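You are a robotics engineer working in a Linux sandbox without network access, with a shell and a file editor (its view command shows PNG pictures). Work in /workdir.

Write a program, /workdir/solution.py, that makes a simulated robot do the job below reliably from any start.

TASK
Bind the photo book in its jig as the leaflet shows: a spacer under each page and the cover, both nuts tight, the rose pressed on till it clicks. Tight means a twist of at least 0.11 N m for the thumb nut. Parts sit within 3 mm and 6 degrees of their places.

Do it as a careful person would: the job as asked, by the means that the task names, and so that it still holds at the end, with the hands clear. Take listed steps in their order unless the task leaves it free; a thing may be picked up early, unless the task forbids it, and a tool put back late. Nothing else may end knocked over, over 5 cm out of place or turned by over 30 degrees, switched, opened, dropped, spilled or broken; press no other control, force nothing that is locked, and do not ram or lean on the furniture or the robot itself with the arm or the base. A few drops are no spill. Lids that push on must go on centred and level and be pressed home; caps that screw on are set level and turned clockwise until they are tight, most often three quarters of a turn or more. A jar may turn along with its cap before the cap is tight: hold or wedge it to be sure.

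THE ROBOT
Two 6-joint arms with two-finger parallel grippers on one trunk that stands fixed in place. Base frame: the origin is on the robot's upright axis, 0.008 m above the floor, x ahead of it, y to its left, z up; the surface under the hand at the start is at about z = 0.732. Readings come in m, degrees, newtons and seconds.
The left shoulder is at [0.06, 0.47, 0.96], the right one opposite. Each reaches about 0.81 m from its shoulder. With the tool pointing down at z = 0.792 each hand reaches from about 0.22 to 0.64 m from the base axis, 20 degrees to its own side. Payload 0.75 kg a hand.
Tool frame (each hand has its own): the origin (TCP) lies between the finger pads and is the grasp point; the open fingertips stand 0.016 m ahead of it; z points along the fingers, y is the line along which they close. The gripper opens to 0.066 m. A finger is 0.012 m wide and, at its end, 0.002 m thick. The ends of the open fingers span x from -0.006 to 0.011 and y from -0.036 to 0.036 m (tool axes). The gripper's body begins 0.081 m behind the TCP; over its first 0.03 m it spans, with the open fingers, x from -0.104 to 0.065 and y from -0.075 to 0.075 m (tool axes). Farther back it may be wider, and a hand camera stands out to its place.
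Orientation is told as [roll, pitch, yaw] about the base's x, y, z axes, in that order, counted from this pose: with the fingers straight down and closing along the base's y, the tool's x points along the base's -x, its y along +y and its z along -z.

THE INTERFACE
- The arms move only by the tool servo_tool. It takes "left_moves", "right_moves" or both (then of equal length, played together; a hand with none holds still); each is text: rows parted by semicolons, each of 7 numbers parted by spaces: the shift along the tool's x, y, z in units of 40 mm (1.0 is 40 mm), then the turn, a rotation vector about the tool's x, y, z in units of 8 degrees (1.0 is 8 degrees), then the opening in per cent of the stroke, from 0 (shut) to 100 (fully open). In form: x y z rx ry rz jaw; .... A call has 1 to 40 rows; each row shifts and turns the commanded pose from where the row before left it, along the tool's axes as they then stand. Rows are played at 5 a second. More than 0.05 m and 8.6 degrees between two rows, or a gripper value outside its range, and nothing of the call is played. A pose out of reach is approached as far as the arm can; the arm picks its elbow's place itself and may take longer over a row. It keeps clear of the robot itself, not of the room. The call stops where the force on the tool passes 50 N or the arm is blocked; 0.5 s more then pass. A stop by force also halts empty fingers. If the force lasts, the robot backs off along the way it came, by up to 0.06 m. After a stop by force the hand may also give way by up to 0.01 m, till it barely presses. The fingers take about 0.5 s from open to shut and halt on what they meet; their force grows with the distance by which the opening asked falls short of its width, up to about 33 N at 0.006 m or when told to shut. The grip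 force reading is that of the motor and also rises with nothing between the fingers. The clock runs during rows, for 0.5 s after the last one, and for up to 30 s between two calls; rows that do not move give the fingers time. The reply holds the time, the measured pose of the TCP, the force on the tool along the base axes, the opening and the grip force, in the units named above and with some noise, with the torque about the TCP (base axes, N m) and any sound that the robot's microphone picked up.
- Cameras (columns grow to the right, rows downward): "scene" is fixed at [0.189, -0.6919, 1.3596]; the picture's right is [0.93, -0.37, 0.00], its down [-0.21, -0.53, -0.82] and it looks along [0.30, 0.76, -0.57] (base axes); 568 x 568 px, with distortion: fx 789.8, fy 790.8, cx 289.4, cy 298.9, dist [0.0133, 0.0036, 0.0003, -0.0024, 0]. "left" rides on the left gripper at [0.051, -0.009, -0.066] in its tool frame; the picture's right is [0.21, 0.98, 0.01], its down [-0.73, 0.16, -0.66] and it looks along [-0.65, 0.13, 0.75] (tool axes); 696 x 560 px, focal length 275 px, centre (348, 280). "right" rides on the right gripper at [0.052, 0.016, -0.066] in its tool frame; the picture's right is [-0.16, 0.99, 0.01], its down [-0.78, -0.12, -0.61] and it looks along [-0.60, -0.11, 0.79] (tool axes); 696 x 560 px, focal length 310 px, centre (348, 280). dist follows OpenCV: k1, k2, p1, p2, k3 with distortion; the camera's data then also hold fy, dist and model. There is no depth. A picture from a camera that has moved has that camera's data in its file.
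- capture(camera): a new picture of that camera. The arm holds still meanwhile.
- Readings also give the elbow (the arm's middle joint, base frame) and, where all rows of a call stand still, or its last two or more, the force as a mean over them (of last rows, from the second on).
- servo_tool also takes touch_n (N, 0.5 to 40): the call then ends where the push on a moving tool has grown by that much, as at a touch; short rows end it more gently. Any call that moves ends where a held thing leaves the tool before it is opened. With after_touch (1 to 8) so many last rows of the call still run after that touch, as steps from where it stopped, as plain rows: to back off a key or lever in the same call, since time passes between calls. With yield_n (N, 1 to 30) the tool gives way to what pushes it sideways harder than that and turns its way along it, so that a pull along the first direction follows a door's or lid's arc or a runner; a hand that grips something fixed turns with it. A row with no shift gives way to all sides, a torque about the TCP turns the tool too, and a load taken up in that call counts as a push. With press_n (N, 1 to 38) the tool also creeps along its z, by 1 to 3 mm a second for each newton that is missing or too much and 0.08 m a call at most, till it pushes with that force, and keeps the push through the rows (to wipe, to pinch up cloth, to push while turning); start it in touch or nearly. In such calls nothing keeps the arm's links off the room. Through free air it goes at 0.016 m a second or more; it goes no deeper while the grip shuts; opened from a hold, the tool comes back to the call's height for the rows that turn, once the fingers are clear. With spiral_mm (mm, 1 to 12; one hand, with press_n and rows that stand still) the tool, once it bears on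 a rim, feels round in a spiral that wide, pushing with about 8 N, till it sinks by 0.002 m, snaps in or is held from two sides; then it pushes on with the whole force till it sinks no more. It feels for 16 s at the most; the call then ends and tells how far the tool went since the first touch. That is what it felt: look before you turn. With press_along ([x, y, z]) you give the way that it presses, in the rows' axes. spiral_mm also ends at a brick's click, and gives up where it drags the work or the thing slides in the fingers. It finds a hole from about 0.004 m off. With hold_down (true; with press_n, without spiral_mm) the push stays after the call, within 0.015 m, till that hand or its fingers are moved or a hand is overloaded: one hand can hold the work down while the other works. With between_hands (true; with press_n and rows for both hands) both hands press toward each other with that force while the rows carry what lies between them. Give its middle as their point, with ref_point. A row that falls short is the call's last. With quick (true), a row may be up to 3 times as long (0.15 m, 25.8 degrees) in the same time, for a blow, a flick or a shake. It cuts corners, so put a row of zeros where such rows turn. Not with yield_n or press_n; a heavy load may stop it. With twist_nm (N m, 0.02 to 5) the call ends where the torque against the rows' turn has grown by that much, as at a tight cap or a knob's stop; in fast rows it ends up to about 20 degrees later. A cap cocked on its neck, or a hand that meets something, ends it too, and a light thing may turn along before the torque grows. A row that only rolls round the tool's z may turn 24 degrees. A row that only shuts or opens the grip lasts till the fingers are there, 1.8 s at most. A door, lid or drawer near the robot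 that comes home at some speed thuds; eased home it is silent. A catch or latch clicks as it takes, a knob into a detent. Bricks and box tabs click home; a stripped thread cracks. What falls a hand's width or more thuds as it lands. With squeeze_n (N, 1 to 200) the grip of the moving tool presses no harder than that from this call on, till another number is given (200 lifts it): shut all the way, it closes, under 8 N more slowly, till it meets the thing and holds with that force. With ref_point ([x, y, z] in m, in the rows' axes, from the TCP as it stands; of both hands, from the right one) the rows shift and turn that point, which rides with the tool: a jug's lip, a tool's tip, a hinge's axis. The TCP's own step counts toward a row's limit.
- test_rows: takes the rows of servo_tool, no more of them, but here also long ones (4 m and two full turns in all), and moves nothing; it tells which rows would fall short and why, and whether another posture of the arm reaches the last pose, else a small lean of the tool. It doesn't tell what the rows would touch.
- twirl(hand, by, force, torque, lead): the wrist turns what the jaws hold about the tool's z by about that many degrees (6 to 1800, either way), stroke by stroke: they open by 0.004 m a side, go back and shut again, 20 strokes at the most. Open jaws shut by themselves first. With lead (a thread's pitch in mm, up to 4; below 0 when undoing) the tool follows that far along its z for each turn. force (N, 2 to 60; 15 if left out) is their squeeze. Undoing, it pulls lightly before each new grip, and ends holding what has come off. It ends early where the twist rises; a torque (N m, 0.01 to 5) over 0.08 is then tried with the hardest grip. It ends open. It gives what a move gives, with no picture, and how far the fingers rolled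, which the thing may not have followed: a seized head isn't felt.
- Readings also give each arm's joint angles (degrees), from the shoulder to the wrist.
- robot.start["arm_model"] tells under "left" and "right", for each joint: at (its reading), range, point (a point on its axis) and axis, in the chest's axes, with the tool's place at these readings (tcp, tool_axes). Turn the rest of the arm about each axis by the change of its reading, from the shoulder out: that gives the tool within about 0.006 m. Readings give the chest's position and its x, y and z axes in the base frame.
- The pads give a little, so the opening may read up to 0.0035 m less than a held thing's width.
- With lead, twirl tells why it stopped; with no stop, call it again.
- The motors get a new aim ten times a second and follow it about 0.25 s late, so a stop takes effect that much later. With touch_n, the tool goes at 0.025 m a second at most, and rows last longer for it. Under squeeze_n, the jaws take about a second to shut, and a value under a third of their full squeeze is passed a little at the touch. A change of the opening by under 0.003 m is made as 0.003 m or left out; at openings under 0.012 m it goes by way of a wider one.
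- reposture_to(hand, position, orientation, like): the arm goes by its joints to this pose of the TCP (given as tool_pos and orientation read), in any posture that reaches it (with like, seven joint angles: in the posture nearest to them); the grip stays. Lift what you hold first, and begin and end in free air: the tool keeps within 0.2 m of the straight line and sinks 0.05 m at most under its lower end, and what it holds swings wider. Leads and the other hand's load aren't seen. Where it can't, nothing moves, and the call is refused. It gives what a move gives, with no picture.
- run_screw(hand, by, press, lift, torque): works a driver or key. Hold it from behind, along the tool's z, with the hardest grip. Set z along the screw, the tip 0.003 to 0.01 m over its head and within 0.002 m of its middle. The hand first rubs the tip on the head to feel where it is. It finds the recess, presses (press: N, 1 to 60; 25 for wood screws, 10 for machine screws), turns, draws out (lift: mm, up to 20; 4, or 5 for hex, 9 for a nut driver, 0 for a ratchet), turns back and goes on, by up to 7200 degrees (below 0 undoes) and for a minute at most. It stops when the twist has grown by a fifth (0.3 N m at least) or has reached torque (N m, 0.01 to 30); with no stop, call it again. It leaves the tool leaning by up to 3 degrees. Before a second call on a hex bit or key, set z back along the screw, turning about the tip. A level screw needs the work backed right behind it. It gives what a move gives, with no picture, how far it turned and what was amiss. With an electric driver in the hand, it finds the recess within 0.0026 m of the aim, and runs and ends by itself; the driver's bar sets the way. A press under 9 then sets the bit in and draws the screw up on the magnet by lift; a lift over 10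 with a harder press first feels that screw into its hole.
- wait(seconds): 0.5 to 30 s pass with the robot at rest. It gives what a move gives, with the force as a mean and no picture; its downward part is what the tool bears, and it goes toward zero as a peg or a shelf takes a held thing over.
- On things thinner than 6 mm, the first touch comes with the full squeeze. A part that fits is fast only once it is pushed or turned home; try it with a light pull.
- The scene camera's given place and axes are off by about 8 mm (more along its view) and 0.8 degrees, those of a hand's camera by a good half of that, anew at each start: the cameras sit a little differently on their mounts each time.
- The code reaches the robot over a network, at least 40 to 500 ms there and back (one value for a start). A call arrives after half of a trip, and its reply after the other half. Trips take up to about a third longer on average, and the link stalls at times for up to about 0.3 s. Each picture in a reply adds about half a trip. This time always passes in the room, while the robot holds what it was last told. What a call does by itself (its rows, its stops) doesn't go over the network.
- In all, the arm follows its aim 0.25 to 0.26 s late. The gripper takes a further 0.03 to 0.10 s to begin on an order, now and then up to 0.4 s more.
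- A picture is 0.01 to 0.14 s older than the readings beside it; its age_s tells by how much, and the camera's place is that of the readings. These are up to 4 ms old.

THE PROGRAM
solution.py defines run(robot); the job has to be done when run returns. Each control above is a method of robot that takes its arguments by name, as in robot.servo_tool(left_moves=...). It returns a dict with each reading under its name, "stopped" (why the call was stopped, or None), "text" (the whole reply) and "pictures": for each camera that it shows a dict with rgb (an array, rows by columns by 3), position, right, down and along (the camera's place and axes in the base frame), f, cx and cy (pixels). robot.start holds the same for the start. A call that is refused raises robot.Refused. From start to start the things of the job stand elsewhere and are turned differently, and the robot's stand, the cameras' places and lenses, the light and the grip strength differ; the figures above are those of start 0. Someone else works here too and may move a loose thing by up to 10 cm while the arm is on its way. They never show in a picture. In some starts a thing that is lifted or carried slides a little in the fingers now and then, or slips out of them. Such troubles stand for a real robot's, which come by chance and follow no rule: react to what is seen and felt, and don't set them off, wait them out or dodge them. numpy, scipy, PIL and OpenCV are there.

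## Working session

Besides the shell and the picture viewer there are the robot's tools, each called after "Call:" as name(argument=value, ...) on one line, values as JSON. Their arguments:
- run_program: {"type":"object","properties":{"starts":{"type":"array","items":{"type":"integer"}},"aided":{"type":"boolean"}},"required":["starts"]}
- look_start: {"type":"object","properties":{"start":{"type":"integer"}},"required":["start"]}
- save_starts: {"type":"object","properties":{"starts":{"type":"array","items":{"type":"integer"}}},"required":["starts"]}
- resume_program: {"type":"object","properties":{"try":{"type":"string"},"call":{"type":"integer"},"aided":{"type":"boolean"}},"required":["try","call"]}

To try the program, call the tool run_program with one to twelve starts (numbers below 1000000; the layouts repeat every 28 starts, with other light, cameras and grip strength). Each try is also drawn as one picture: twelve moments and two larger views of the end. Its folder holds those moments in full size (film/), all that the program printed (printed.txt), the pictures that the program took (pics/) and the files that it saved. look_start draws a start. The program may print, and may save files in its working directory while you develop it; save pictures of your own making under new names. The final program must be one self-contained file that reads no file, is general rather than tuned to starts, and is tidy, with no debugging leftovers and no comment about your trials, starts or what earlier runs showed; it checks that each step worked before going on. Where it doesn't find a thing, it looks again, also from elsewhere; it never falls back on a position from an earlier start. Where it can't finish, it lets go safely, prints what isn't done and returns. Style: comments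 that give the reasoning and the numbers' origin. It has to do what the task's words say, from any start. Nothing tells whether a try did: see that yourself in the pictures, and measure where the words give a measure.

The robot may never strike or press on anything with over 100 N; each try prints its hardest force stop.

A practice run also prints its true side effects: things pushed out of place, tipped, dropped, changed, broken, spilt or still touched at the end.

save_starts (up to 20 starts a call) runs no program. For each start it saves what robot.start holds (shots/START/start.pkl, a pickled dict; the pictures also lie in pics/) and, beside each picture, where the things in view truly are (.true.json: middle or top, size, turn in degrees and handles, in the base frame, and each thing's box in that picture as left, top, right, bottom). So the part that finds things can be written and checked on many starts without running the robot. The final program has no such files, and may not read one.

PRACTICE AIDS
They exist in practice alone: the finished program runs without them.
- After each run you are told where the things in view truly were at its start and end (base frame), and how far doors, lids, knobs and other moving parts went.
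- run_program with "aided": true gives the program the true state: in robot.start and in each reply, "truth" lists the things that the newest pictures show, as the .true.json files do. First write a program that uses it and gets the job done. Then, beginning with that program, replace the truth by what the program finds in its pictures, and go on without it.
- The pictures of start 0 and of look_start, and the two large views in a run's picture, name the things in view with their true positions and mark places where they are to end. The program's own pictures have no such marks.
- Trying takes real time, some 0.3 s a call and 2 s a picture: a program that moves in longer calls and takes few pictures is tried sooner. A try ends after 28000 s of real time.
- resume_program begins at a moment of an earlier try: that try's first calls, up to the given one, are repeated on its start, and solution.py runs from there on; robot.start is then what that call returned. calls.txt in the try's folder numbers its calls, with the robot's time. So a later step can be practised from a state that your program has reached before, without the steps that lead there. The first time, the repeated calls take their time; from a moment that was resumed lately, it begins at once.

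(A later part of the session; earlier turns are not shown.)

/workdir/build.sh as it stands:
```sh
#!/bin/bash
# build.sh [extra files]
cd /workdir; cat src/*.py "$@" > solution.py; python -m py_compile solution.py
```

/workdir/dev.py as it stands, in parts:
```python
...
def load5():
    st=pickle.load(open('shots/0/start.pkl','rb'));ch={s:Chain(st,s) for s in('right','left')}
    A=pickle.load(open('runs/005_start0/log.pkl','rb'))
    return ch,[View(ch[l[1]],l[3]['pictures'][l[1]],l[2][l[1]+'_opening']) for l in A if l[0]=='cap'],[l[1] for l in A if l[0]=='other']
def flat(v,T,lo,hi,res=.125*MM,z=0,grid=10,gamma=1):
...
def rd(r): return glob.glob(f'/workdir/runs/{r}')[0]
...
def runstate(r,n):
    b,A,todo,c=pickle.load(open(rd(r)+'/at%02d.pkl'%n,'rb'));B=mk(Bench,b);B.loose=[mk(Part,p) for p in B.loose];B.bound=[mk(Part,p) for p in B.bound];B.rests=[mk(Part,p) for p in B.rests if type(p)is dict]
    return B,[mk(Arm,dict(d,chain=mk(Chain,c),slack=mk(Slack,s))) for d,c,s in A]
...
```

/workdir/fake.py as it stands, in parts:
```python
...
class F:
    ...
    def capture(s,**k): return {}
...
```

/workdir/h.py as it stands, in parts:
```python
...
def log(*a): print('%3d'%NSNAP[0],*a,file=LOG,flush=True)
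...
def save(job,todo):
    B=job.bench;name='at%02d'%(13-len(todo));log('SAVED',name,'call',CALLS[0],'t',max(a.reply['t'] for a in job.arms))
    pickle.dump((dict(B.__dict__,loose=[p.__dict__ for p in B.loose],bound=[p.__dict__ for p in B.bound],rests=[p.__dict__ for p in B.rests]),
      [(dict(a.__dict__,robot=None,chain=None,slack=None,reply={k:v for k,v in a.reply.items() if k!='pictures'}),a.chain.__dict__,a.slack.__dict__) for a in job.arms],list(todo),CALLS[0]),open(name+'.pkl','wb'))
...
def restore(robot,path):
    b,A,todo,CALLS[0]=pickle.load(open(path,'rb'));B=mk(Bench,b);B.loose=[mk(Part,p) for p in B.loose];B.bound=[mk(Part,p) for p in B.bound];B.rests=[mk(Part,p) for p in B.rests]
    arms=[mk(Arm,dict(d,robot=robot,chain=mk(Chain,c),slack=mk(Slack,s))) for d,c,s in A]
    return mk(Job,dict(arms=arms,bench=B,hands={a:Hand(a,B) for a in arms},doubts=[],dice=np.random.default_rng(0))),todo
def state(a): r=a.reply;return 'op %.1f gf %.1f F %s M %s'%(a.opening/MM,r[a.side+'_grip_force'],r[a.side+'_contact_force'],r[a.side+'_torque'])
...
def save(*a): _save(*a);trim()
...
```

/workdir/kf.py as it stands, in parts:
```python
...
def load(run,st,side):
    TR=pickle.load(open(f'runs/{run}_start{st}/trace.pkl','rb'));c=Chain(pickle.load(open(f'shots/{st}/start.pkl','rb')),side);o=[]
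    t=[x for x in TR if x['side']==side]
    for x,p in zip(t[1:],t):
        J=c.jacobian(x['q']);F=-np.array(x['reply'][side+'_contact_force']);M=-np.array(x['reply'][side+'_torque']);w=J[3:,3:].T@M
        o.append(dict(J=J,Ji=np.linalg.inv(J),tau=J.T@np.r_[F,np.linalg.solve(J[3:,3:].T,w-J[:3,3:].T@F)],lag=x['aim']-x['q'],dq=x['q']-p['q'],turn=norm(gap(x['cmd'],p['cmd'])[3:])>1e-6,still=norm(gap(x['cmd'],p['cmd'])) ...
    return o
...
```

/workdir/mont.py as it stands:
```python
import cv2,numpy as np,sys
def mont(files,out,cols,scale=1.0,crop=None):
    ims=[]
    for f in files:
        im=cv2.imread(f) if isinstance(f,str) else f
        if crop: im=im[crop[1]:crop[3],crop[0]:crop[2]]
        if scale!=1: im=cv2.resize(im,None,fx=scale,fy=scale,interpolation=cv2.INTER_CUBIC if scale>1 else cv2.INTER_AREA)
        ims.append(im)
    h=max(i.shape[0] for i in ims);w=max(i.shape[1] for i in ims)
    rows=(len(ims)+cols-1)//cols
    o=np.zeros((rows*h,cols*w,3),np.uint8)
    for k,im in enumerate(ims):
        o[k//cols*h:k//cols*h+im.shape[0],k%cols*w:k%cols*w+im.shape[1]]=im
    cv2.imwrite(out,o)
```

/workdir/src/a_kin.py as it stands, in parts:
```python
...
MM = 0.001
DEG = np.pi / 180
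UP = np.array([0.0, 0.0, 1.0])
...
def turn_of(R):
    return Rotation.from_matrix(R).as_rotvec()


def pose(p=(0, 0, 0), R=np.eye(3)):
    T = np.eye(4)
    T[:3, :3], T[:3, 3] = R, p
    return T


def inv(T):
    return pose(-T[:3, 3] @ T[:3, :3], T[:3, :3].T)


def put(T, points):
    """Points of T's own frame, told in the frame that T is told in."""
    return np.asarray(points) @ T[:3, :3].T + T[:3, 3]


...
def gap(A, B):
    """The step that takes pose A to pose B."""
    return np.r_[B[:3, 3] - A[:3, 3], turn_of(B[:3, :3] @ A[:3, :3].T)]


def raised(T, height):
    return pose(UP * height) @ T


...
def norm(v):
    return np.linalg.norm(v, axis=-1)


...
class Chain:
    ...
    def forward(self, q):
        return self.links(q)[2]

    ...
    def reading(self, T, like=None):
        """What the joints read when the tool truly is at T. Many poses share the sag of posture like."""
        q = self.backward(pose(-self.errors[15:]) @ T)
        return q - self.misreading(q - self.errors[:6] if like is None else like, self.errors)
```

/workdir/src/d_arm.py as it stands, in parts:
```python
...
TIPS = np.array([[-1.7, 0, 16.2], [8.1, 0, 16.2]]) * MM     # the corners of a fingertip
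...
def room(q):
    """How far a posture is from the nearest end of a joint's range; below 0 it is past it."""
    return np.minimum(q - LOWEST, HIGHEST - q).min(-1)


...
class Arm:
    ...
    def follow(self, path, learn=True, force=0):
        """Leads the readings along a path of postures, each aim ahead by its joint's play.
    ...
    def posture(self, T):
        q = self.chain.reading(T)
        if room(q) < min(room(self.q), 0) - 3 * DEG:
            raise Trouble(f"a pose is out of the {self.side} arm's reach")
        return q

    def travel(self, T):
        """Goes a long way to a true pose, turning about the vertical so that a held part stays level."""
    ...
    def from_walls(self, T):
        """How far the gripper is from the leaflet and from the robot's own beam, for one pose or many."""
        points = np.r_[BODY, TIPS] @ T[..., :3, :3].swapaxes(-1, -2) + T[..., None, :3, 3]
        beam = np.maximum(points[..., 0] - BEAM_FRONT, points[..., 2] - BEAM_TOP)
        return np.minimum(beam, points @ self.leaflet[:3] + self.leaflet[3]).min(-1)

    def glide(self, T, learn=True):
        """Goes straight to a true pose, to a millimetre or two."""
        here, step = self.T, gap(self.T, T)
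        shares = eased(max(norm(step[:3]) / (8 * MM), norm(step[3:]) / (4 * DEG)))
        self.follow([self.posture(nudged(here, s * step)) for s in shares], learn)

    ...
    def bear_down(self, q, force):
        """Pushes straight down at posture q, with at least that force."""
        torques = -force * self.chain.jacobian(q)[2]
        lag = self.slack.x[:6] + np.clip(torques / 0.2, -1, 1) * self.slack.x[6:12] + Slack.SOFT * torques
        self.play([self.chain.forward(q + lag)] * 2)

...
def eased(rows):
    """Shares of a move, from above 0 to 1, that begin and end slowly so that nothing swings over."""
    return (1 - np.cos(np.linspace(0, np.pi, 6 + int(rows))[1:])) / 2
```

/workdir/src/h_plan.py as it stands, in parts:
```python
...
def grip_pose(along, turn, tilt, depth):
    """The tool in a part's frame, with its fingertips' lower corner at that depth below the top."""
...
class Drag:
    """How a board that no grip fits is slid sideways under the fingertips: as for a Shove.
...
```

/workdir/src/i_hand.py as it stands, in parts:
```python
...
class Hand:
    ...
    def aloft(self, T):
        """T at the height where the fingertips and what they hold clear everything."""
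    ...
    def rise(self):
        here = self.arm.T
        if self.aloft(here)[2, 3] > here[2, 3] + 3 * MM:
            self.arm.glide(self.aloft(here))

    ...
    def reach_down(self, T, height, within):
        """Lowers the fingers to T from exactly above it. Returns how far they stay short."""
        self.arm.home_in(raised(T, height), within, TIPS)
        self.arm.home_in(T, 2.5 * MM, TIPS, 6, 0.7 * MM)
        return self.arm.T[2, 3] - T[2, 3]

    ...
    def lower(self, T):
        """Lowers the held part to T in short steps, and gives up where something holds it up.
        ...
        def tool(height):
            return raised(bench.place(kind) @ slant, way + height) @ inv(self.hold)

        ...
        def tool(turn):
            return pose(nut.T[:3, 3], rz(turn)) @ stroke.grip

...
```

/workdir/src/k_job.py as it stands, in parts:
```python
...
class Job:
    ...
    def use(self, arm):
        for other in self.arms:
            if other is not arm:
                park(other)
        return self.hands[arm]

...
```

```bash
cd /workdir && for r in 033_start10 033_start13 033_start38 033_start41 034_start20 034_start21 040_start132; do echo == $r; grep -E 'shove (pink|blue|yellow|green|cover)| drag' runs/$r/log.txt | cut -c1-130 | head -14; done; cat src/f_parts.py; ls runs/040_start125 | head -30; ls runs/040_start125/snaps 2>/dev/null | head -40
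```

```text
== 033_start10
 12 shove pink left cost 27.6 False [562.64  76.07 738.78] [-23.84   7.54   0.  ]
 12     drag [-28.8   12.52   0.62  -0.06  -0.37   0.12] [-33.37  10.55   0.  ] op 0.0 gf 24.2 F [18.0, -11.3, -0.8] M [0.24, 0.11
 13     drag [-25.2    9.42   0.37   0.18   0.43   0.11] [-23.84   7.54   0.  ] op 0.0 gf 23.7 F [-16.6, 12.7, 12.3] M [-0.18, -0.
== 033_start13
 12 shove pink left cost 51.8 False [220.41 188.13 752.81] [24.7  -3.84  0.  ]
 12     drag [27.69 -7.86 -0.09  0.08  0.4  -0.52] [34.59 -5.37  0.  ] op 0.0 gf 25.4 F [-10.6, 6.3, 10.6] M [-0.19, -0.17, 0.19]
 13     drag [27.04 -6.23  0.4  -0.1  -0.49 -0.22] [24.7  -3.84  0.  ] op 0.0 gf 25.0 F [9.2, -10.0, 0.2] M [0.17, 0.28, -0.14]
== 033_start38
 12 shove pink left cost 27.2 False [561.97  75.76 738.26] [-23.83   7.56   0.  ]
 12     drag [-28.76  12.48   0.06  -0.14  -0.38   0.25] [-33.36  10.59   0.  ] op 0.0 gf 25.9 F [17.5, -11.2, -1.2] M [0.27, 0.13
 13     drag [-25.7    9.9   -0.11   0.06   0.51   0.02] [-23.83   7.56   0.  ] op 0.0 gf 25.8 F [-16.5, 13.0, 11.4] M [-0.07, -0.
 99 shove green left cost 24.0 False [448.72 109.21 739.19] [ 1.9  -0.64  0.  ]
 99     drag [ 6.55 -5.75 -0.54  0.45  0.41 -0.14] [11.38 -3.82  0.  ] op 0.0 gf 25.6 F [-18.2, 14.7, 11.5] M [-0.1, -0.15, 0.0]
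100     drag [ 2.89 -2.51 -0.22 -0.07 -0.08 -0.1 ] [ 1.9  -0.64  0.  ] op 0.0 gf 25.8 F [16.8, -15.8, -0.1] M [0.17, 0.23, -0.03]
== 033_start41
 12 shove pink left cost 51.8 False [220.43 187.87 752.37] [24.71 -3.82  0.  ]
 12     drag [21.54 -8.96 -0.35  0.48  0.99 -1.16] [34.59 -5.35  0.  ] op 0.0 gf 23.6 F [-14.5, 9.5, 12.9] M [-0.22, -0.09, 0.2]
 13     drag [22.39 -8.95 -0.22 -0.18 -0.06 -0.55] [24.71 -3.82  0.  ] op 0.0 gf 24.0 F [6.8, -11.1, -0.4] M [0.15, 0.33, -0.06]
 22 shove pink left cost 80.4 False [242.96 179.47 752.57] [11.84 -1.95  0.  ]
 22     drag [ 9.59 -5.11 -0.72  0.67  0.93 -0.79] [21.71 -3.58  0.  ] op 0.0 gf 25.9 F [-13.7, 10.0, 13.4] M [-0.19, -0.08, 0.15]
 23     drag [11.05 -5.45 -0.59 -0.22 -0.2  -0.7 ] [11.84 -1.95  0.  ] op 0.0 gf 26.3 F [6.5, -10.2, -0.4] M [0.25, 0.25, -0.05]
 32 shove pink left cost 90.6 False [253.75 173.99 752.42] [-1.97  0.33 -0.  ]
 32     drag [-4.04  2.25  0.19 -0.3  -0.52  0.56] [-11.83   1.99  -0.  ] op 0.0 gf 23.6 F [12.2, -8.0, 1.6] M [0.17, 0.19, -0.27]
 33     drag [-4.13  2.12 -0.06  0.14  0.35 -0.  ] [-1.97  0.33 -0.  ] op 0.0 gf 23.5 F [-9.5, 8.2, 11.0] M [-0.14, -0.16, 0.17]
 42 shove pink left cost 118.1 False [248.85 176.08 752.15] [11.85 -1.9   0.  ]
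 42     drag [11.07 -5.17 -0.33  0.63  0.73 -0.72] [21.72 -3.48  0.  ] op 0.0 gf 24.1 F [-14.3, 10.7, 14.4] M [-0.23, -0.01, 0.18]
 43     drag [11.81 -4.8  -0.1  -0.25 -0.2  -0.39] [11.85 -1.9   0.  ] op 0.0 gf 23.9 F [7.7, -9.9, -1.2] M [0.14, 0.24, -0.03]
 52 shove pink left cost 130.2 False [259.89 171.24 752.26] [-1.97  0.33 -0.  ]
 52     drag [-4.82  2.41 -0.07 -0.56 -0.48  0.61] [-11.83   1.98  -0.  ] op 0.0 gf 25.7 F [11.1, -7.5, 1.3] M [0.2, 0.19, -0.23]
== 034_start20
 88 shove cover right cost 25.3 False [ 247.42 -201.78  756.86] [24.89 -2.35  0.  ]
 88     drag [30.88 -0.99 -1.52  0.01  0.22  0.44] [34.85 -3.29  0.  ] op 0.0 gf 25.5 F [-9.1, -5.4, 9.5] M [0.23, -0.15, -0.14]
 88     drag [34.83 -2.26 -1.43  0.12  0.14  0.43] [34.85 -3.29  0.  ] op 0.0 gf 26.1 F [-8.4, -4.3, 8.0] M [0.24, -0.13, -0.1]
 88     drag [30.56 -6.36 -1.2  -0.18  0.   -0.04] [24.89 -2.35  0.  ] op 0.0 gf 26.2 F [7.4, 6.5, -4.2] M [-0.18, 0.21, 0.03]
 88     drag [25.16 -2.7  -1.1  -0.29 -0.03 -0.03] [24.89 -2.35  0.  ] op 0.0 gf 26.1 F [7.7, 6.3, -4.9] M [-0.2, 0.16, 0.07]
 88     drag [25.06 -2.7  -1.1  -0.29 -0.03 -0.03] [24.89 -2.35  0.  ] op 0.0 gf 25.6 F [7.0, 5.8, -4.4] M [-0.21, 0.15, 0.05]
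== 034_start21
 73 shove green right cost 24.3 False [ 252.92 -218.47  755.24] [24.99 -0.63 -0.  ]
 73     drag [25.64  3.75 -0.16 -0.14  0.45  0.85] [34.99 -0.89 -0.  ] op 0.0 gf 25.8 F [-11.1, -5.5, 13.6] M [-0.04, 0.27, -0.14]
 73     drag [32.19  2.13 -0.13 -0.03  0.42  1.15] [34.99 -0.89 -0.  ] op 0.0 gf 25.5 F [-14.2, -5.8, 14.0] M [0.18, -0.04, -0.08]
 73     drag [36.61 -5.66  0.36  0.36  0.09  0.3 ] [24.99 -0.63 -0.  ] op 0.0 gf 25.7 F [9.7, 8.5, -3.0] M [-0.12, 0.25, -0.06]
 73     drag [29.48 -4.47  0.02  0.34 -0.17 -0.42] [24.99 -0.63 -0.  ] op 0.0 gf 26.0 F [9.7, 5.9, 0.0] M [-0.12, 0.24, -0.05]
 73     drag [24.07  0.36  0.1   0.04 -0.33 -0.4 ] [24.99 -0.63 -0.  ] op 0.0 gf 26.0 F [7.1, 4.6, -3.0] M [0.24, -0.33, 0.07]
== 040_start132
104 shove cover right cost 25.5 False [ 246.8  -201.74  754.92] [24.89 -2.3   0.  ]
104     drag [28.    1.08  0.27  0.07  0.33  0.66] [34.85 -3.21  0.  ] op 0.0 gf 23.6 F [-10.3, -5.1, 13.2] M [0.19, -0.07, -0.16]
104     drag [35.62 -2.36  0.27  0.19  0.16  0.74] [34.85 -3.21  0.  ] op 0.0 gf 23.6 F [-9.0, -3.5, 11.7] M [0.21, -0.12, -0.14]
104     drag [31.86 -7.23  0.45  0.2   0.06  0.05] [24.89 -2.3   0.  ] op 0.0 gf 23.7 F [7.8, 6.9, -2.3] M [-0.21, 0.19, 0.11]
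104     drag [27.29 -4.21  0.76 -0.3  -0.21 -0.07] [24.89 -2.3   0.  ] op 0.0 gf 23.9 F [6.8, 3.1, -0.7] M [-0.22, 0.21, 0.12]
104     drag [27.01 -3.76  0.32  0.31 -0.26 -0.36] [24.89 -2.3   0.  ] op 0.0 gf 22.8 F [6.3, 1.9, 13.7] M [-0.29, 0.23, 0.19]
# ------------------------------------------------------------------------------- parts

# The kit's nominal sizes in mm, measured from close pictures; its true scale is fitted.
# A flat part's frame lies in its top face, x along its length, y toward its holes.
HOLE_X, HOLE_Y, POST_TOP = 36, 20, 44.2
PEG_Y, PEG_HEIGHT = -8.05, 5
PETALS, PETALS_Z = 11.4, -4.5           # from any side the blossom looks as large as a disc of this radius
SIDES = (1, -1)
BOARD = (0, 0, 55, 29, -3, 0, 0)
PHOTO_FRAME = [(0, -10, 45, 15, 0, 4, 0)] + [(21.7 * s, -10, 19.05, 10.9, 4.05, 4.05, 1) for s in SIDES]
HOLES = [(HOLE_X * s, HOLE_Y, 2.9, 0, 0, 0) for s in SIDES]
POSTS = [(HOLE_X * s, HOLE_Y, r, low, top, 0) for s in SIDES for r, low, top in ((2.5, 0, 41), (1.5, POST_TOP, POST_TOP))]
SHAPES = {
    "page": Shape([BOARD] + PHOTO_FRAME, HOLES),
    "back": Shape([BOARD] + PHOTO_FRAME, POSTS),
    "cover": Shape([BOARD] + [(33.1 * s, -9.35, 15.4, 13.8, 0, 0, -1) for s in SIDES]
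                   + [(x * s, -9.4, 6.35, 11.8, 0, 0, 1) for s in SIDES for x in (25.95, 40.2)], HOLES),
    "spacer": Shape([(0, 0, 55, 8, -4, 0, -1)], [(HOLE_X * s, 0, 3, 0, 0, 0) for s in SIDES]),
    "nut": Shape([], [(0, 0, 9.35, -12, 0, 0), (0, 0, 2.55, 0, 0, 0)]),
    "rose": Shape([], [(0, 0, PETALS, PETALS_Z, PETALS_Z, -1)]),
}
JIG = Shape([(55 * s, 28 * t, 14, 14, -3, 2.8, 0) for s in SIDES for t in SIDES])
RAIL_TOP = 9.5                          # of the wooden rests that the flat parts lie on
LENGTH = {"back": 110, "page": 110, "cover": 110, "spacer": 110, "nut": 18.7, "rose": 20.6}
WIDTH = {"back": 58, "page": 58, "cover": 58, "spacer": 16, "nut": 18.7, "rose": 20.6}
THICKNESS = {"back": 3, "page": 3, "cover": 3, "spacer": 4, "nut": 12, "rose": 16}
BOARDS = ("back", "page", "cover")
ROUND = {"nut": 3.9, "rose": 1.7}       # how far short of their seats these stay when merely set on
HUES = {"pink": 342, "blue": 211, "yellow": 41, "green": 133}       # of the pages' frames, in degrees


class Part:
    """A part and where it was last seen. A page goes by its colour, any other part by its kind."""

    def __init__(self, name, T):
        self.name, self.kind, self.T = name, kind_of(name), T
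        self.lost, self.mishaps, self.shoves = False, 0, 0
        self.snags = []                 # where something held the fingers up beside it
        self.seat = np.eye(4)           # once it is bound: where it belongs, in the book's frame

    @property
    def leans(self):
        """On a long edge, so steeply that a finger would meet the mat before the part."""
        return self.kind == "spacer" and abs(self.T[2, 1]) > np.sin(17 * DEG)


def kind_of(name):
    return "page" if name in HUES else name


def overlap(kind, A, B):
    """Whether two poses are too near each other to be two parts of a kind. In the book, these are 7 mm apart."""
    return np.all(abs((inv(A) @ B)[:3, 3]) < np.array([LENGTH[kind] / 2, WIDTH[kind] * 0.7, THICKNESS[kind] + 1]) * MM)
at00.pkl
at01.pkl
calls.txt
film
film.png
log.txt
pics
printed.txt
s000.jpg
s000.pkl
s001.jpg
s001.pkl
s002.jpg
s002.pkl
s003.jpg
s003.pkl
s004.jpg
s004.pkl
s005.jpg
s005.pkl
s006.jpg
s006.pkl
s007.jpg
s007.pkl
s008.jpg
s008.pkl
s009.jpg
s009.pkl
s010.jpg
s010.pkl
```

```bash
cd /workdir && cat sm.py; cat h.py; cat e12.py; cat g.sh
```

```text
import sys,glob
from mont import mont
f=sorted(glob.glob(glob.glob(f'runs/{sys.argv[1]}*')[0]+'/s*.jpg'));sel=eval('f['+sys.argv[2]+']') if ':' in sys.argv[2] else [f[int(i)] for i in sys.argv[2].split(',')]
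c=int(sys.argv[3]) if len(sys.argv)>3 else 4
mont(sel,'v/a.png',c,min(1,1.75/c));print(len(f))

import pickle,os,time
T0=time.time();LIMIT=130*60
np.set_printoptions(suppress=True,linewidth=200,precision=2)
U=np.array([MM]*3+[DEG]*3)
LOG=open('log.txt','w')
def log(*a): print('%3d'%NSNAP[0],*a,file=LOG,flush=True)
NSNAP=[0]
def snap(v,name,things=(),scale=1):
    im=cv2.resize(v.rgb[...,::-1],None,fx=1.5,fy=1.5,interpolation=cv2.INTER_CUBIC)
    for sh,T in things:
        r=sh.edges(put(inv(T),v.T[:3,3])/MM/scale);px=v.pixels(put(T,r[:,:3]*MM*scale))
        for x in (px[v.sees(px)]+.5)*1.5-.5: cv2.circle(im,tuple((x*8).round().astype(int).tolist()),7,(0,255,0),-1,cv2.LINE_AA,3)
    cv2.putText(im,f'{NSNAP[0]} {name}',(5,25),0,.9,(0,0,255),2)
    cv2.imwrite(f's{NSNAP[0]:03d}.jpg',im);pickle.dump((dict(v.__dict__,chain=v.chain.__dict__,field=None),name,[T for _,T in things],scale),open(f's{NSNAP[0]:03d}.pkl','wb'));log('        #',NSNAP[0]) if 0 else 0;NSNAP[0]+=1
CALLS=[0]
def keep(job,views):
    ch=[a.chain for a in job.arms]
    pickle.dump(([c.__dict__ for c in ch],[dict(v.__dict__,chain=ch.index(v.chain),field=None,free=None) for v in views]),open('views.pkl','wb'))
    B=job.bench;log('bench',B.book[:3,3]/MM,'%.1f'%(heading(B.book)/DEG),'scale %.3f'%B.scale,len(B.loose))
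    for p in B.loose: log('   ',p.name,p.T[:3,3]/MM,'%.0f %.0f'%(heading(p.T)/DEG,lean(p.T)/DEG))
def save(job,todo):
    B=job.bench;name='at%02d'%(13-len(todo));log('SAVED',name,'call',CALLS[0],'t',max(a.reply['t'] for a in job.arms))
    pickle.dump((dict(B.__dict__,loose=[p.__dict__ for p in B.loose],bound=[p.__dict__ for p in B.bound],rests=[p.__dict__ for p in B.rests]),
      [(dict(a.__dict__,robot=None,chain=None,slack=None,reply={k:v for k,v in a.reply.items() if k!='pictures'}),a.chain.__dict__,a.slack.__dict__) for a in job.arms],list(todo),CALLS[0]),open(name+'.pkl','wb'))
def mk(c,d): o=c.__new__(c);o.__dict__.update(d);return o
def restore(robot,path):
    b,A,todo,CALLS[0]=pickle.load(open(path,'rb'));B=mk(Bench,b);B.loose=[mk(Part,p) for p in B.loose];B.bound=[mk(Part,p) for p in B.bound];B.rests=[mk(Part,p) for p in B.rests]
    arms=[mk(Arm,dict(d,robot=robot,chain=mk(Chain,c),slack=mk(Slack,s))) for d,c,s in A]
    return mk(Job,dict(arms=arms,bench=B,hands={a:Hand(a,B) for a in arms},doubts=[],dice=np.random.default_rng(0))),todo
def state(a): r=a.reply;return 'op %.1f gf %.1f F %s M %s'%(a.opening/MM,r[a.side+'_grip_force'],r[a.side+'_contact_force'],r[a.side+'_torque'])
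TRACE=[]
_play=Arm.play
def play(self,poses,**k):
    if os.path.exists('/workdir/STOP') or time.time()-T0>LIMIT: dump();raise SystemExit('dev time limit')
    try: _play(self,poses,**k)
    finally:
        TRACE.append(dict(side=self.side,cmd=self.command.copy(),aim=self.aim,q=self.q.copy(),n=len(poses),x=self.slack.x.copy(),reply={a:b for a,b in self.reply.items() if a not in('pictures','truth')}))
        if len(TRACE)%50==0: dump()
def dump(): pickle.dump(TRACE,open('trace.pkl','wb'))
Arm.play=play
import atexit;atexit.register(dump)
def truth(robot,side,name,near):
    r=robot.capture(camera=side);t=[t for t in r.get('truth',[]) if name in t['name']]
    if not t: return None
    t=min(t,key=lambda t:norm(np.array(t['centre'])-near));return t['centre'],t['yaw'],t['tilt'],t['foot_top_z']
def extra(r):
    return [l for l in r['text'].split('\n') if not l.startswith(('t:','left','right','chest'))]

import fcntl,ctypes
def trim(): ctypes.CDLL('libc.so.6').malloc_trim(0)
_calibrate=calibrate
def calibrate(*a):
    with open('/workdir/cal.lock','w') as f:
        try: return _calibrate(*a)
        finally: trim()
_save=save
def save(*a): _save(*a);trim()
def HOOK(*a): pass

class Out(Exception): pass
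def run(robot):
    global HOOK,TIGHT
    job,todo=restore(robot,'/workdir/runs/036_start54/at11.pkl');B=job.bench
    nut=B.bound[-1];arm=job.arms[1];hand=job.hands[arm]
    tr=[e for e in pickle.load(open('/workdir/runs/036_start54/trace.pkl','rb')) if e['reply']['t']<robot.start['t']+.3]
    for a in job.arms:
        e=[e for e in tr if e['side']==a.side][-1];a.command=e['cmd'];a.slack.x=e['x'];a.read(robot.start);a.jaw=a.opening
    hand.rise()
    s=Stroke(B,[arm],nut);log((s.first-s.last)/DEG,lean(s.grip)/DEG)
    def HOOK(h,nut,tw,turn):
        t=truth(robot,arm.side,'thumb',nut.T[:3,3]);log('       hook turn %.0f twist %.2f'%(turn/DEG,tw[-1]),t and t[1:3],state(arm),(arm.q/DEG).round())
        if len(tw)>N[0]: raise Out
    N=[70]
    try:
        log('tilted',hand.turn_nut(nut,s))
        TIGHT=.3;N[0]=36
        log('tilted',hand.turn_nut(nut,s))
    except Out: arm.set_jaw(.03);hand.rise()
grep 'TROUB\|ALSO\|cost\|MISS\|inspect\|RESEAT\|INJECT\|shove\|twist\|bench\|tighten' runs/$1/log.txt | tr -s ' ' | cut -c1-115
```

```bash
cd /workdir && python sm.py 040_start125 10,11,14,15,54,55,58,59 4
```

```text
110
```

View /workdir/v/a.png

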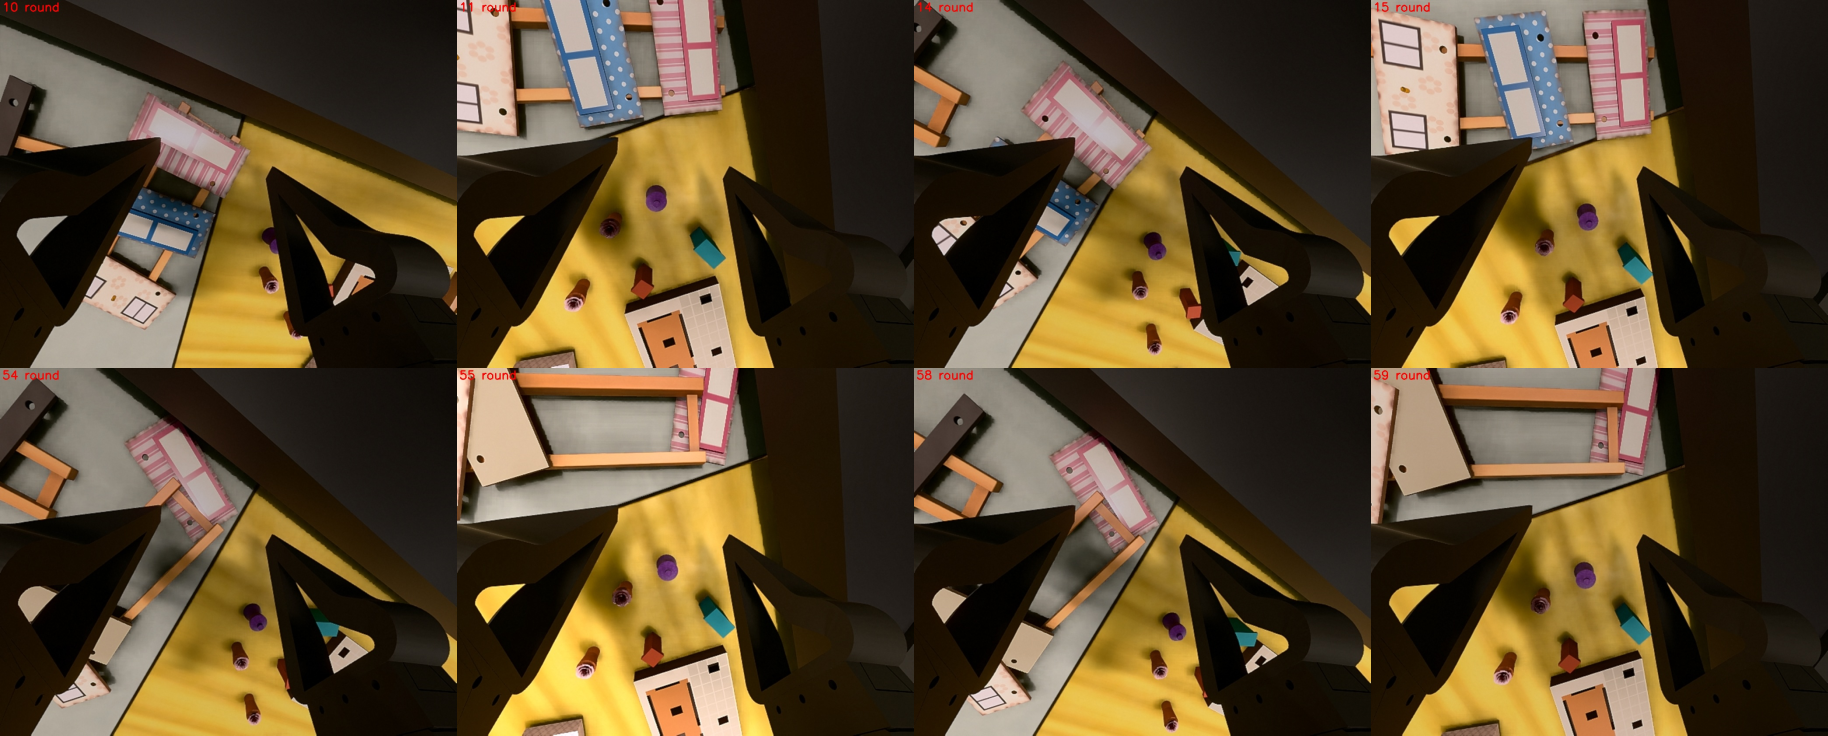

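```bash
cd /workdir && cat t22.py; grep -n 'HEARD\|shove' runs/040_start125/log.txt | cut -c1-140 | head -20; python sm.py 040_start125 23,31,39,47,50,51,52,53 4
```

```text
from dev import *
r=sys.argv[1];t0,t1=map(float,sys.argv[2:4])
tr=pickle.load(open(rd(r)+'/trace.pkl','rb'));B,A=runstate(r,0);ch={a.side:a.chain for a in A}
for a,b in zip(tr,tr[1:]):
    if t0<b['reply']['t']<t1 and a['side']==b['side']:
        c=ch[b['side']]
        print('%.0f n%d'%(b['reply']['t'],b['n']),'cmd',(gap(a['cmd'],b['cmd'])/U)[:3].round(1),'got',(gap(c.forward(a['q']),c.forward(b['q']))/U)[:3].round(1),'daim',((b['aim']-a['aim'])/DEG)[[1,2,4]],'dq',((b['q']-a['q'])/DEG)[[1,2,4]],'lag',((b['aim']-b['q'])/DEG)[[1,2,4]],'q2 %.0f'%(b['q'][2]/DEG),np.round(b['reply'][b['side']+'_contact_force']).astype(int))
        x=b['x']
print(x[:12]/DEG,x[12:18]/U)
40: 14 shove pink left cost 51.8 False [220.26 188.1  752.38] [24.7  -3.84  0.  ]
48: 22 shove pink left cost 71.5 False [220.4  187.58 752.15] [24.71 -3.77  0.  ]
56: 30 shove pink left cost 95.2 False [221.06 187.21 752.27] [24.72 -3.72  0.  ]
64: 38 shove pink left cost 118.6 False [221.12 187.14 752.34] [24.73 -3.66  0.  ]
72: 46 shove pink left cost 142.3 False [220.91 186.46 752.34] [24.77 -3.41  0.  ]
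80: 54 shove pink left cost 165.3 False [220.12 186.29 752.11] [24.77 -3.38  0.  ]
89: 62 shove pink left cost 187.3 False [206.88 167.51 742.47] [22.98 -9.85  0.  ]
94: 70 shove pink left cost 210.5 False [205.31 172.74 741.92] [23.13 -9.48  0.  ]
99: 78 shove pink left cost 233.8 False [206.43 175.22 741.8 ] [23.33 -8.98  0.  ]
104: 86 shove pink left cost 257.5 False [207.15 175.37 742.41] [23.36 -8.91  0.  ]
110
```

View /workdir/v/a.png

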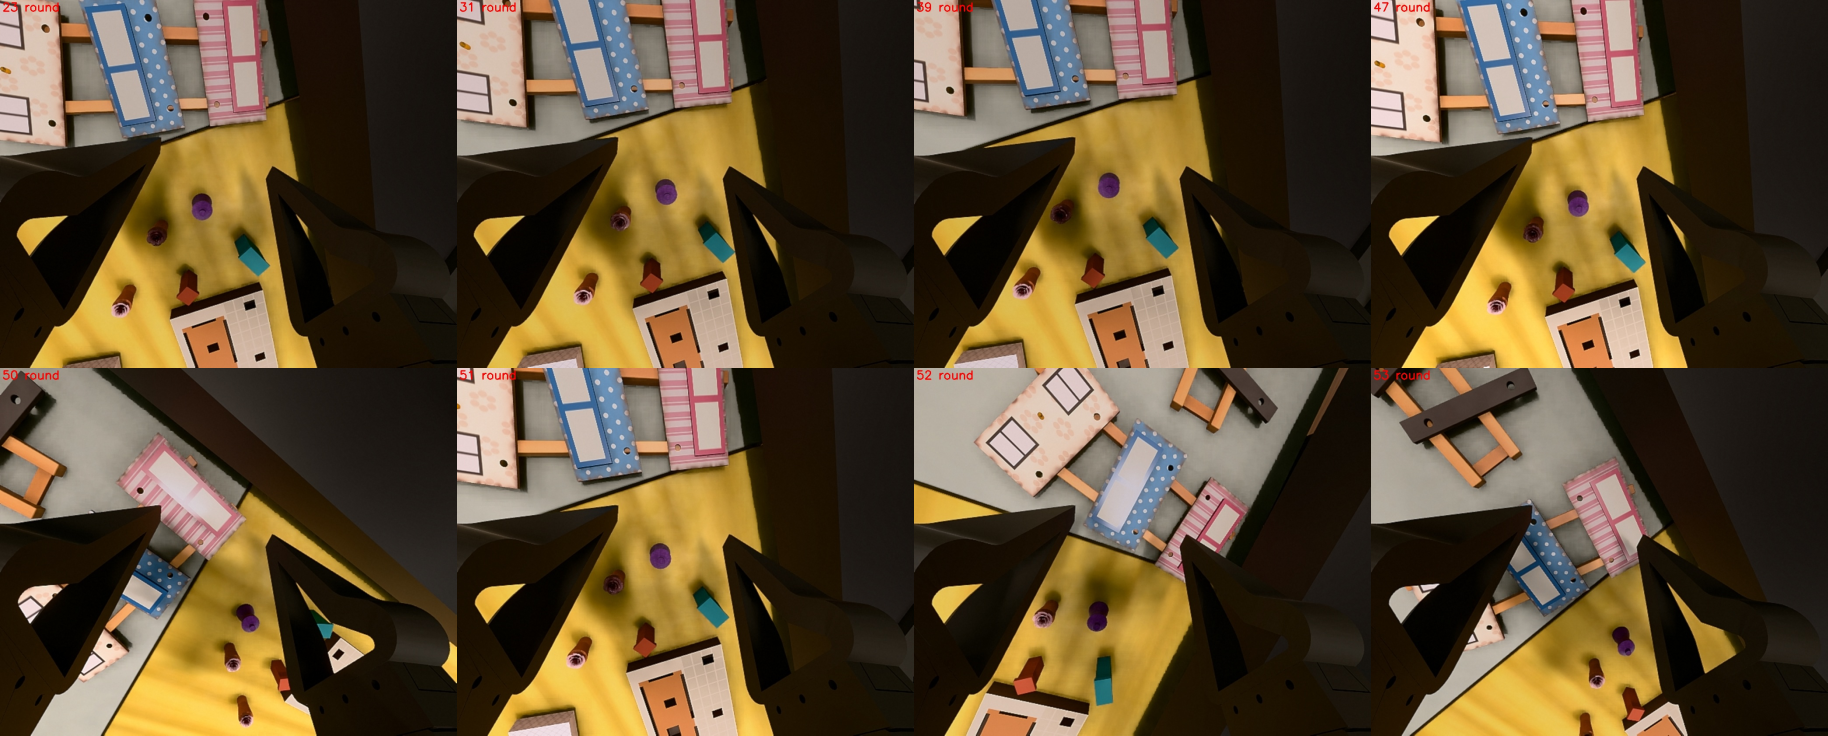

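```bash
cd /workdir && cat > t30.py <<'E'
from dev import *
r='040_start125'
tr=pickle.load(open(rd(r)+'/trace.pkl','rb'));B,A=runstate(r,0);ch={a.side:a.chain for a in A}
def show(e):
    T=ch[e['side']].tool(e['q']);r=e['reply']
    print('%.1f n%d'%(r['t'],e['n']),e['side'][0],(put(T,TIPS.mean(0))/MM).round(1),'z',T[:3,2].round(2),'y',T[:3,1].round(2),'op%.0f'%(r[e['side']+'_opening']/MM),np.round(r[e['side']+'_contact_force']).astype(int),r.get('heard',''))
idx=[i for i,e in enumerate(tr) if e['side']=='left' and e['reply']['left_opening']<.001 and tr[i-1]['reply']['left_opening']>.001]
print(idx)
for e in tr[idx[5]-1:idx[5]+18]: show(e)
E
python t30.py; grep -h 'bench' runs/04*/log.txt runs/033*/log.txt runs/034*/log.txt | grep -o 'scale [0-9.]*' | sort | uniq -c | tr '\n' ' '
```

```text
[55, 73, 92, 111, 130, 148, 167, 201, 219, 241]
575.4 n13 l [246.4 168.1 822.9] z [-0.32 -0.27 -0.91] y [-0.65  0.76 -0.  ] op66 [-7  7  1] 
583.5 n11 l [233.  184.1 800.2] z [-0.42  0.   -0.91] y [-0.01  1.    0.  ] op0 [-4  6  1] 
586.5 n11 l [232.7 184.1 761.9] z [-0.42 -0.   -0.91] y [-0.  1.  0.] op0 [0 0 4] 
587.8 n2 l [232.6 183.6 757.9] z [-0.42 -0.   -0.91] y [-0.  1. -0.] op0 [ 2 -2  4] 
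589.0 n2 l [232.6 183.7 754.4] z [-0.42 -0.   -0.91] y [-0.  1. -0.] op0 [ 2 -3  5] 
592.3 n12 l [266.5 182.1 750.8] z [-0.43  0.   -0.9 ] y [-0.    1.    0.01] op0 [-9  8  4] 
595.5 n12 l [266.9 180.3 750.2] z [-0.43  0.01 -0.9 ] y [0.   1.   0.01] op0 [-9  7  3] 
598.8 n12 l [257.4 181.  747.2] z [-0.43  0.01 -0.9 ] y [0.   1.   0.01] op0 [10 -8 -7] 
602.1 n12 l [257.  180.5 747.2] z [-0.43  0.01 -0.9 ] y [0.   1.   0.01] op0 [ 9 -8 -6] 
605.3 n12 l [257.7 181.2 747.2] z [-0.43  0.01 -0.9 ] y [-0.    1.    0.01] op0 [ 2 -3 -6] 
608.6 n12 l [257.  182.7 798. ] z [-0.44  0.02 -0.9 ] y [-0.    1.    0.02] op0 [ 0  1 -9] 
609.8 n1 l [256.7 182.8 798.9] z [-0.44  0.02 -0.9 ] y [-0.    1.    0.03] op6 [-2  2 -6] 
612.5 n9 l [226.2 207.4 823.1] z [-0.4  -0.14 -0.91] y [-0.34  0.94  0.  ] op66 [ 9 -8 -4] 
615.7 n9 l [274.6 266.7 823.5] z [-0.21 -0.37 -0.9 ] y [-0.86  0.5  -0.01] op66 [ 8 -4 -4] 
620.3 n16 l [305.5 175.5 824. ] z [ 0.07 -0.42 -0.91] y [-0.98 -0.18  0.  ] op66 [-5  6  4] 
624.7 n15 l [243.3 165.1 822.4] z [-0.32 -0.28 -0.91] y [-0.65  0.76 -0.  ] op66 [-8  7  1] 
629.9 n8 l [220.8 194.6 821.9] z [-0.4  -0.15 -0.91] y [-0.35  0.94  0.  ] op66 [ 8 -8 -6] 
633.1 n9 l [276.6 256.6 823.5] z [-0.21 -0.37 -0.9 ] y [-0.87  0.49  0.  ] op66 [ 9 -4 -4] 
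637.5 n15 l [313.7 183.5 822.2] z [ 0.07 -0.42 -0.91] y [-0.99 -0.17  0.01] op66 [-7  6  2] 
      2 scale 0.925       1 scale 0.927       1 scale 0.931       1 scale 0.939       1 scale 0.940       1 scale 0.952       1 scale 0.953       1 scale 0.958       3 scale 0.959       1 scale 0.965       1 scale 0.968       1 scale 0.970       1 scale 0.971       6 scale 0.973       1 scale 0.985       2 scale 0.986       2 scale 0.987       1 scale 0.988       1 scale 0.990       2 scale 0.996       1 scale 0.997       2 scale 1.000       1 scale 1.001 
```

```bash
cd /workdir && cp -r src src_bak40 && cat > e13.py <<'E'
def run(robot):
    job,todo=restore(robot,'/workdir/runs/040_start125/at01.pkl');B=job.bench
    part=[p for p in B.loose if p.name=='pink'][0]
    plan=Drag(B,job.arms,part);hand=job.use(plan.arm);arm=plan.arm
    def where(tag):
        r=robot.capture(camera=arm.side)
        t=[t for t in r.get('truth',[]) if norm(np.array(t['centre'])[:2]-part.T[:2,3])<.05]
        log(tag,gap(plan.tool,arm.T)/U,state(arm),[(x['name'],x['centre'],x['yaw']) for x in t])
    arm.jaw=0
    arm.travel(hand.aloft(plan.tool));where('aloft')
    arm.glide(raised(plan.tool,6*MM))
    hand.reach_down(plan.tool,3*MM,2*MM);where('down')
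    q=arm.posture(raised(plan.tool,-MM))
    for f in (1,4): arm.bear_down(q,f);where('bear %d'%f)
    aim=-UP*MM;z0=arm.T[2,3]
    for k in (1,2,3):
        goal=plan.shift*k/3
        left=(goal-gap(plan.tool,arm.T)[:3])*[1,1,0]
        arm.follow([arm.posture(pose(aim+s*left)@plan.tool) for s in eased(1)],False,force=4)
        aim=aim+left;where('drag')
        if arm.T[2,3]<z0-2*MM: break
    hand.rise();where('up')
E
./build.sh h.py e13.py
```

```text
(no output)
```

Call:
resume_program(try="040_start125", call=79, aided=true)

```text
start 125: the program ran to its end; ended at 238 s after 17 calls; force stops 0; side effects: none; picture: runs/041_start125/film.png
truly, at the start (base frame, m): spacer strip middle [0.264, 0.041, 0.752], turned -10.0 degrees; book page middle [0.222, 0.186, 0.752], turned -99.0 degrees; spacer strip middle [0.265, -0.011, 0.752], turned 9.0 degrees; book page middle [0.3, 0.174, 0.752], turned 84.0 degrees; spacer strip middle [0.262, -0.057, 0.752], turned -16.0 degrees; book page middle [0.296, -0.274, 0.753], turned 115.0 degrees; spacer strip middle [0.252, -0.093, 0.75], turned 0.0 degrees; book page middle [0.384, -0.248, 0.753], turned 95.0 degrees; spacer strip middle [0.253, -0.144, 0.747], turned -1.0 degrees; book cover middle [0.389, 0.157, 0.753], turned 67.0 degrees; thumb nut middle [0.513, 0.003, 0.745], turned -11.0 degrees; thumb nut middle [0.524, -0.131, 0.745], turned 80.0 degrees; rose button middle [0.348, -0.111, 0.747], turned -11.0 degrees; board rest middle [0.283, -0.027, 0.744], turned 1.0 degrees; book back board middle [0.413, -0.047, 0.762], turned -87.0 degrees; board rest middle [0.342, -0.26, 0.744], turned -80.0 degrees
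truly, at the end (base frame, m): spacer strip middle [0.264, 0.041, 0.752], turned -10.0 degrees; book page middle [0.222, 0.185, 0.752], turned -99.0 degrees; spacer strip middle [0.265, -0.011, 0.752], turned 9.0 degrees; book page middle [0.301, 0.174, 0.752], turned 84.0 degrees; spacer strip middle [0.431, -0.046, 0.744], turned -87.0 degrees; book page middle [0.296, -0.274, 0.753], turned 115.0 degrees; spacer strip middle [0.252, -0.093, 0.75], turned 0.0 degrees; book page middle [0.384, -0.248, 0.753], turned 95.0 degrees; spacer strip middle [0.253, -0.144, 0.747], turned -1.0 degrees; book cover middle [0.39, 0.157, 0.753], turned 67.0 degrees; thumb nut middle [0.524, -0.131, 0.745], turned 80.0 degrees; rose button middle [0.348, -0.111, 0.747], turned -11.0 degrees; board rest middle [0.304, 0.173, 0.744], turned -103.0 degrees; dress form middle [0.291, 0.308, 0.755], turned -72.0 degrees; rose pot middle [0.34, 0.318, 0.754], turned -83.0 degrees; shop counter middle [0.257, 0.377, 0.756], turned -64.0 degrees
truly, parts that move: pink mailer left inner wall turns from 90 (shut) to 0 (open) degrees: -0 at the start, -0 to -0 on the way, -0 at the end; pink mailer left front ear turns from 90 (shut) to 0 (open) degrees: -0 at the start, -0 to -0 on the way, -0 at the end; pink mailer left outer wall turns from 90 (shut) to 0 (open) degrees: -0 at the start, -0 to -0 on the way, -0 at the end
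```

```bash
cd /workdir && cat runs/041_start125/log.txt | cut -c1-200
```

```text
  0 aloft [ 2.    0.06 47.41 -0.09 -0.24 -0.07] op 0.0 gf 24.6 F [-6.6, 7.3, 3.1] M [-0.09, -0.31, -0.03] [('book page', [0.222, 0.186, 0.752], -99.0)]
  0       home 1 [-0.21 -0.08  0.58  0.46  0.08 -0.38]
  0       home 1 [-0.67  0.3   0.12  0.45  0.2  -0.39]
  0 down [-0.67  0.3   0.12  0.45  0.2  -0.39] op 0.0 gf 24.5 F [-4.6, 6.7, 7.1] M [0.26, 0.27, -0.15] [('book page', [0.222, 0.186, 0.752], -99.0)]
  0 bear 1 [-0.69  0.19  0.02  0.27  0.22 -0.61] op 0.0 gf 24.2 F [0.8, 0.2, 8.7] M [0.32, 0.25, -0.19] [('book page', [0.222, 0.186, 0.752], -99.0)]
  0 bear 4 [-0.57  0.27 -0.4   0.07  0.13 -0.24] op 0.0 gf 24.2 F [2.6, -2.4, 13.7] M [0.08, 0.05, -0.06] [('book page', [0.222, 0.186, 0.752], -99.0)]
  0 drag [-0.09 -0.03  0.06  0.8   1.08 -0.79] op 0.0 gf 24.8 F [-13.8, 12.5, 16.5] M [-0.11, -0.01, 0.15] [('book page', [0.222, 0.185, 0.752], -99.0)]
  0 drag [22.49 -0.95 -4.04  0.81  0.48 -0.06] op 0.0 gf 25.1 F [-7.0, 7.5, 4.7] M [0.11, 0.4, -0.03] [('book page', [0.222, 0.185, 0.752], -99.0)]
  0 up [21.96  0.25 45.36  1.03  0.5  -0.25] op 0.0 gf 24.2 F [-0.9, -0.6, -8.2] M [-0.24, -0.27, 0.11] [('book page', [0.222, 0.185, 0.752], -99.0)]
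```

```bash
cd /workdir && ls runs/041_start125/film | head -20; python -c "
from PIL import Image
im=Image.open('runs/041_start125/film.png');print(im.size)
w,h=im.size;im.crop((0,h*55//100,w,h)).save('v/a.png')"
```

```text
00_0s.png
01_16s.png
02_32s.png
03_48s.png
04_62s.png
05_78s.png
06_102s.png
07_150s.png
08_167s.png
09_188s.png
10_214s.png
11_238s.png
(1280, 1000)
```

View /workdir/v/a.png

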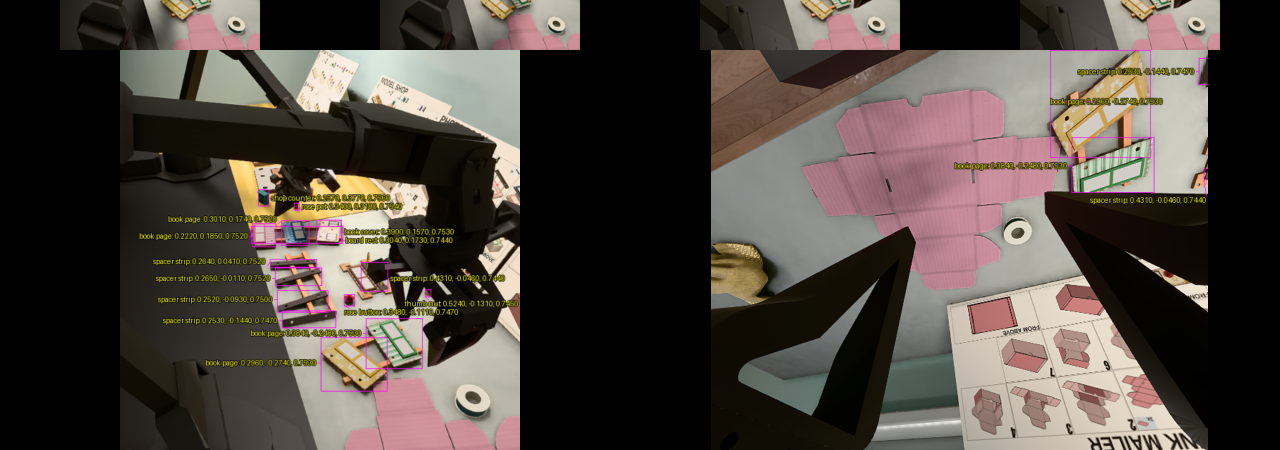

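```bash
cd /workdir && cat > e13.py <<'E'
def run(robot):
    job,todo=restore(robot,'/workdir/runs/040_start125/at01.pkl');B=job.bench
    arm=job.arms[1];hand=job.use(arm);arm.jaw=0
    def P(x,z,turn,tilt): return pose([x,.19,z])@grip_pose(0,turn*DEG,tilt*DEG,0)
    def rows(A,Bs):
        out=[]
        for T in Bs:
            m=inv(A)@T;out.append(' '.join('%.4f'%n for n in [*m[:3,3]/.04,*turn_of(m[:3,:3])/DEG/8,0]));A=T
        return ';'.join(out)
    arm.travel(P(.25,.8,0,25))
    for turn,tilt,z in ((0,25,.75),(0,35,.75),(0,45,.75),(0,55,.75),(0,55,.80),(0,55,.85)):
        lo,hi=.14,.22;txt=''
        for _ in range(6):
            x=(lo+hi)/2;T=P(x,z,turn,tilt)
            r=robot.test_rows(left_moves=rows(arm.command,[arm.chain.forward(arm.chain.reading(Q)) for Q in (P(.25,z,turn,tilt),T)]))
            bad='short' in r['text'] and 'none' not in r['text'].lower()[:60]
            if _<2 and tilt==25: log(r['text'][:400])
            if bad: lo=x;txt=r['text']
            else: hi=x
        log(turn,tilt,z,'x %.1f'%(hi/MM),'walls %.1f'%(arm.from_walls(P(hi,z,turn,tilt))/MM),'room %.0f'%(room(arm.chain.reading(P(hi,z,turn,tilt)))/DEG),txt[:200].replace('\n',' '))
E
./build.sh h.py e13.py
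```

```text
(no output)
```

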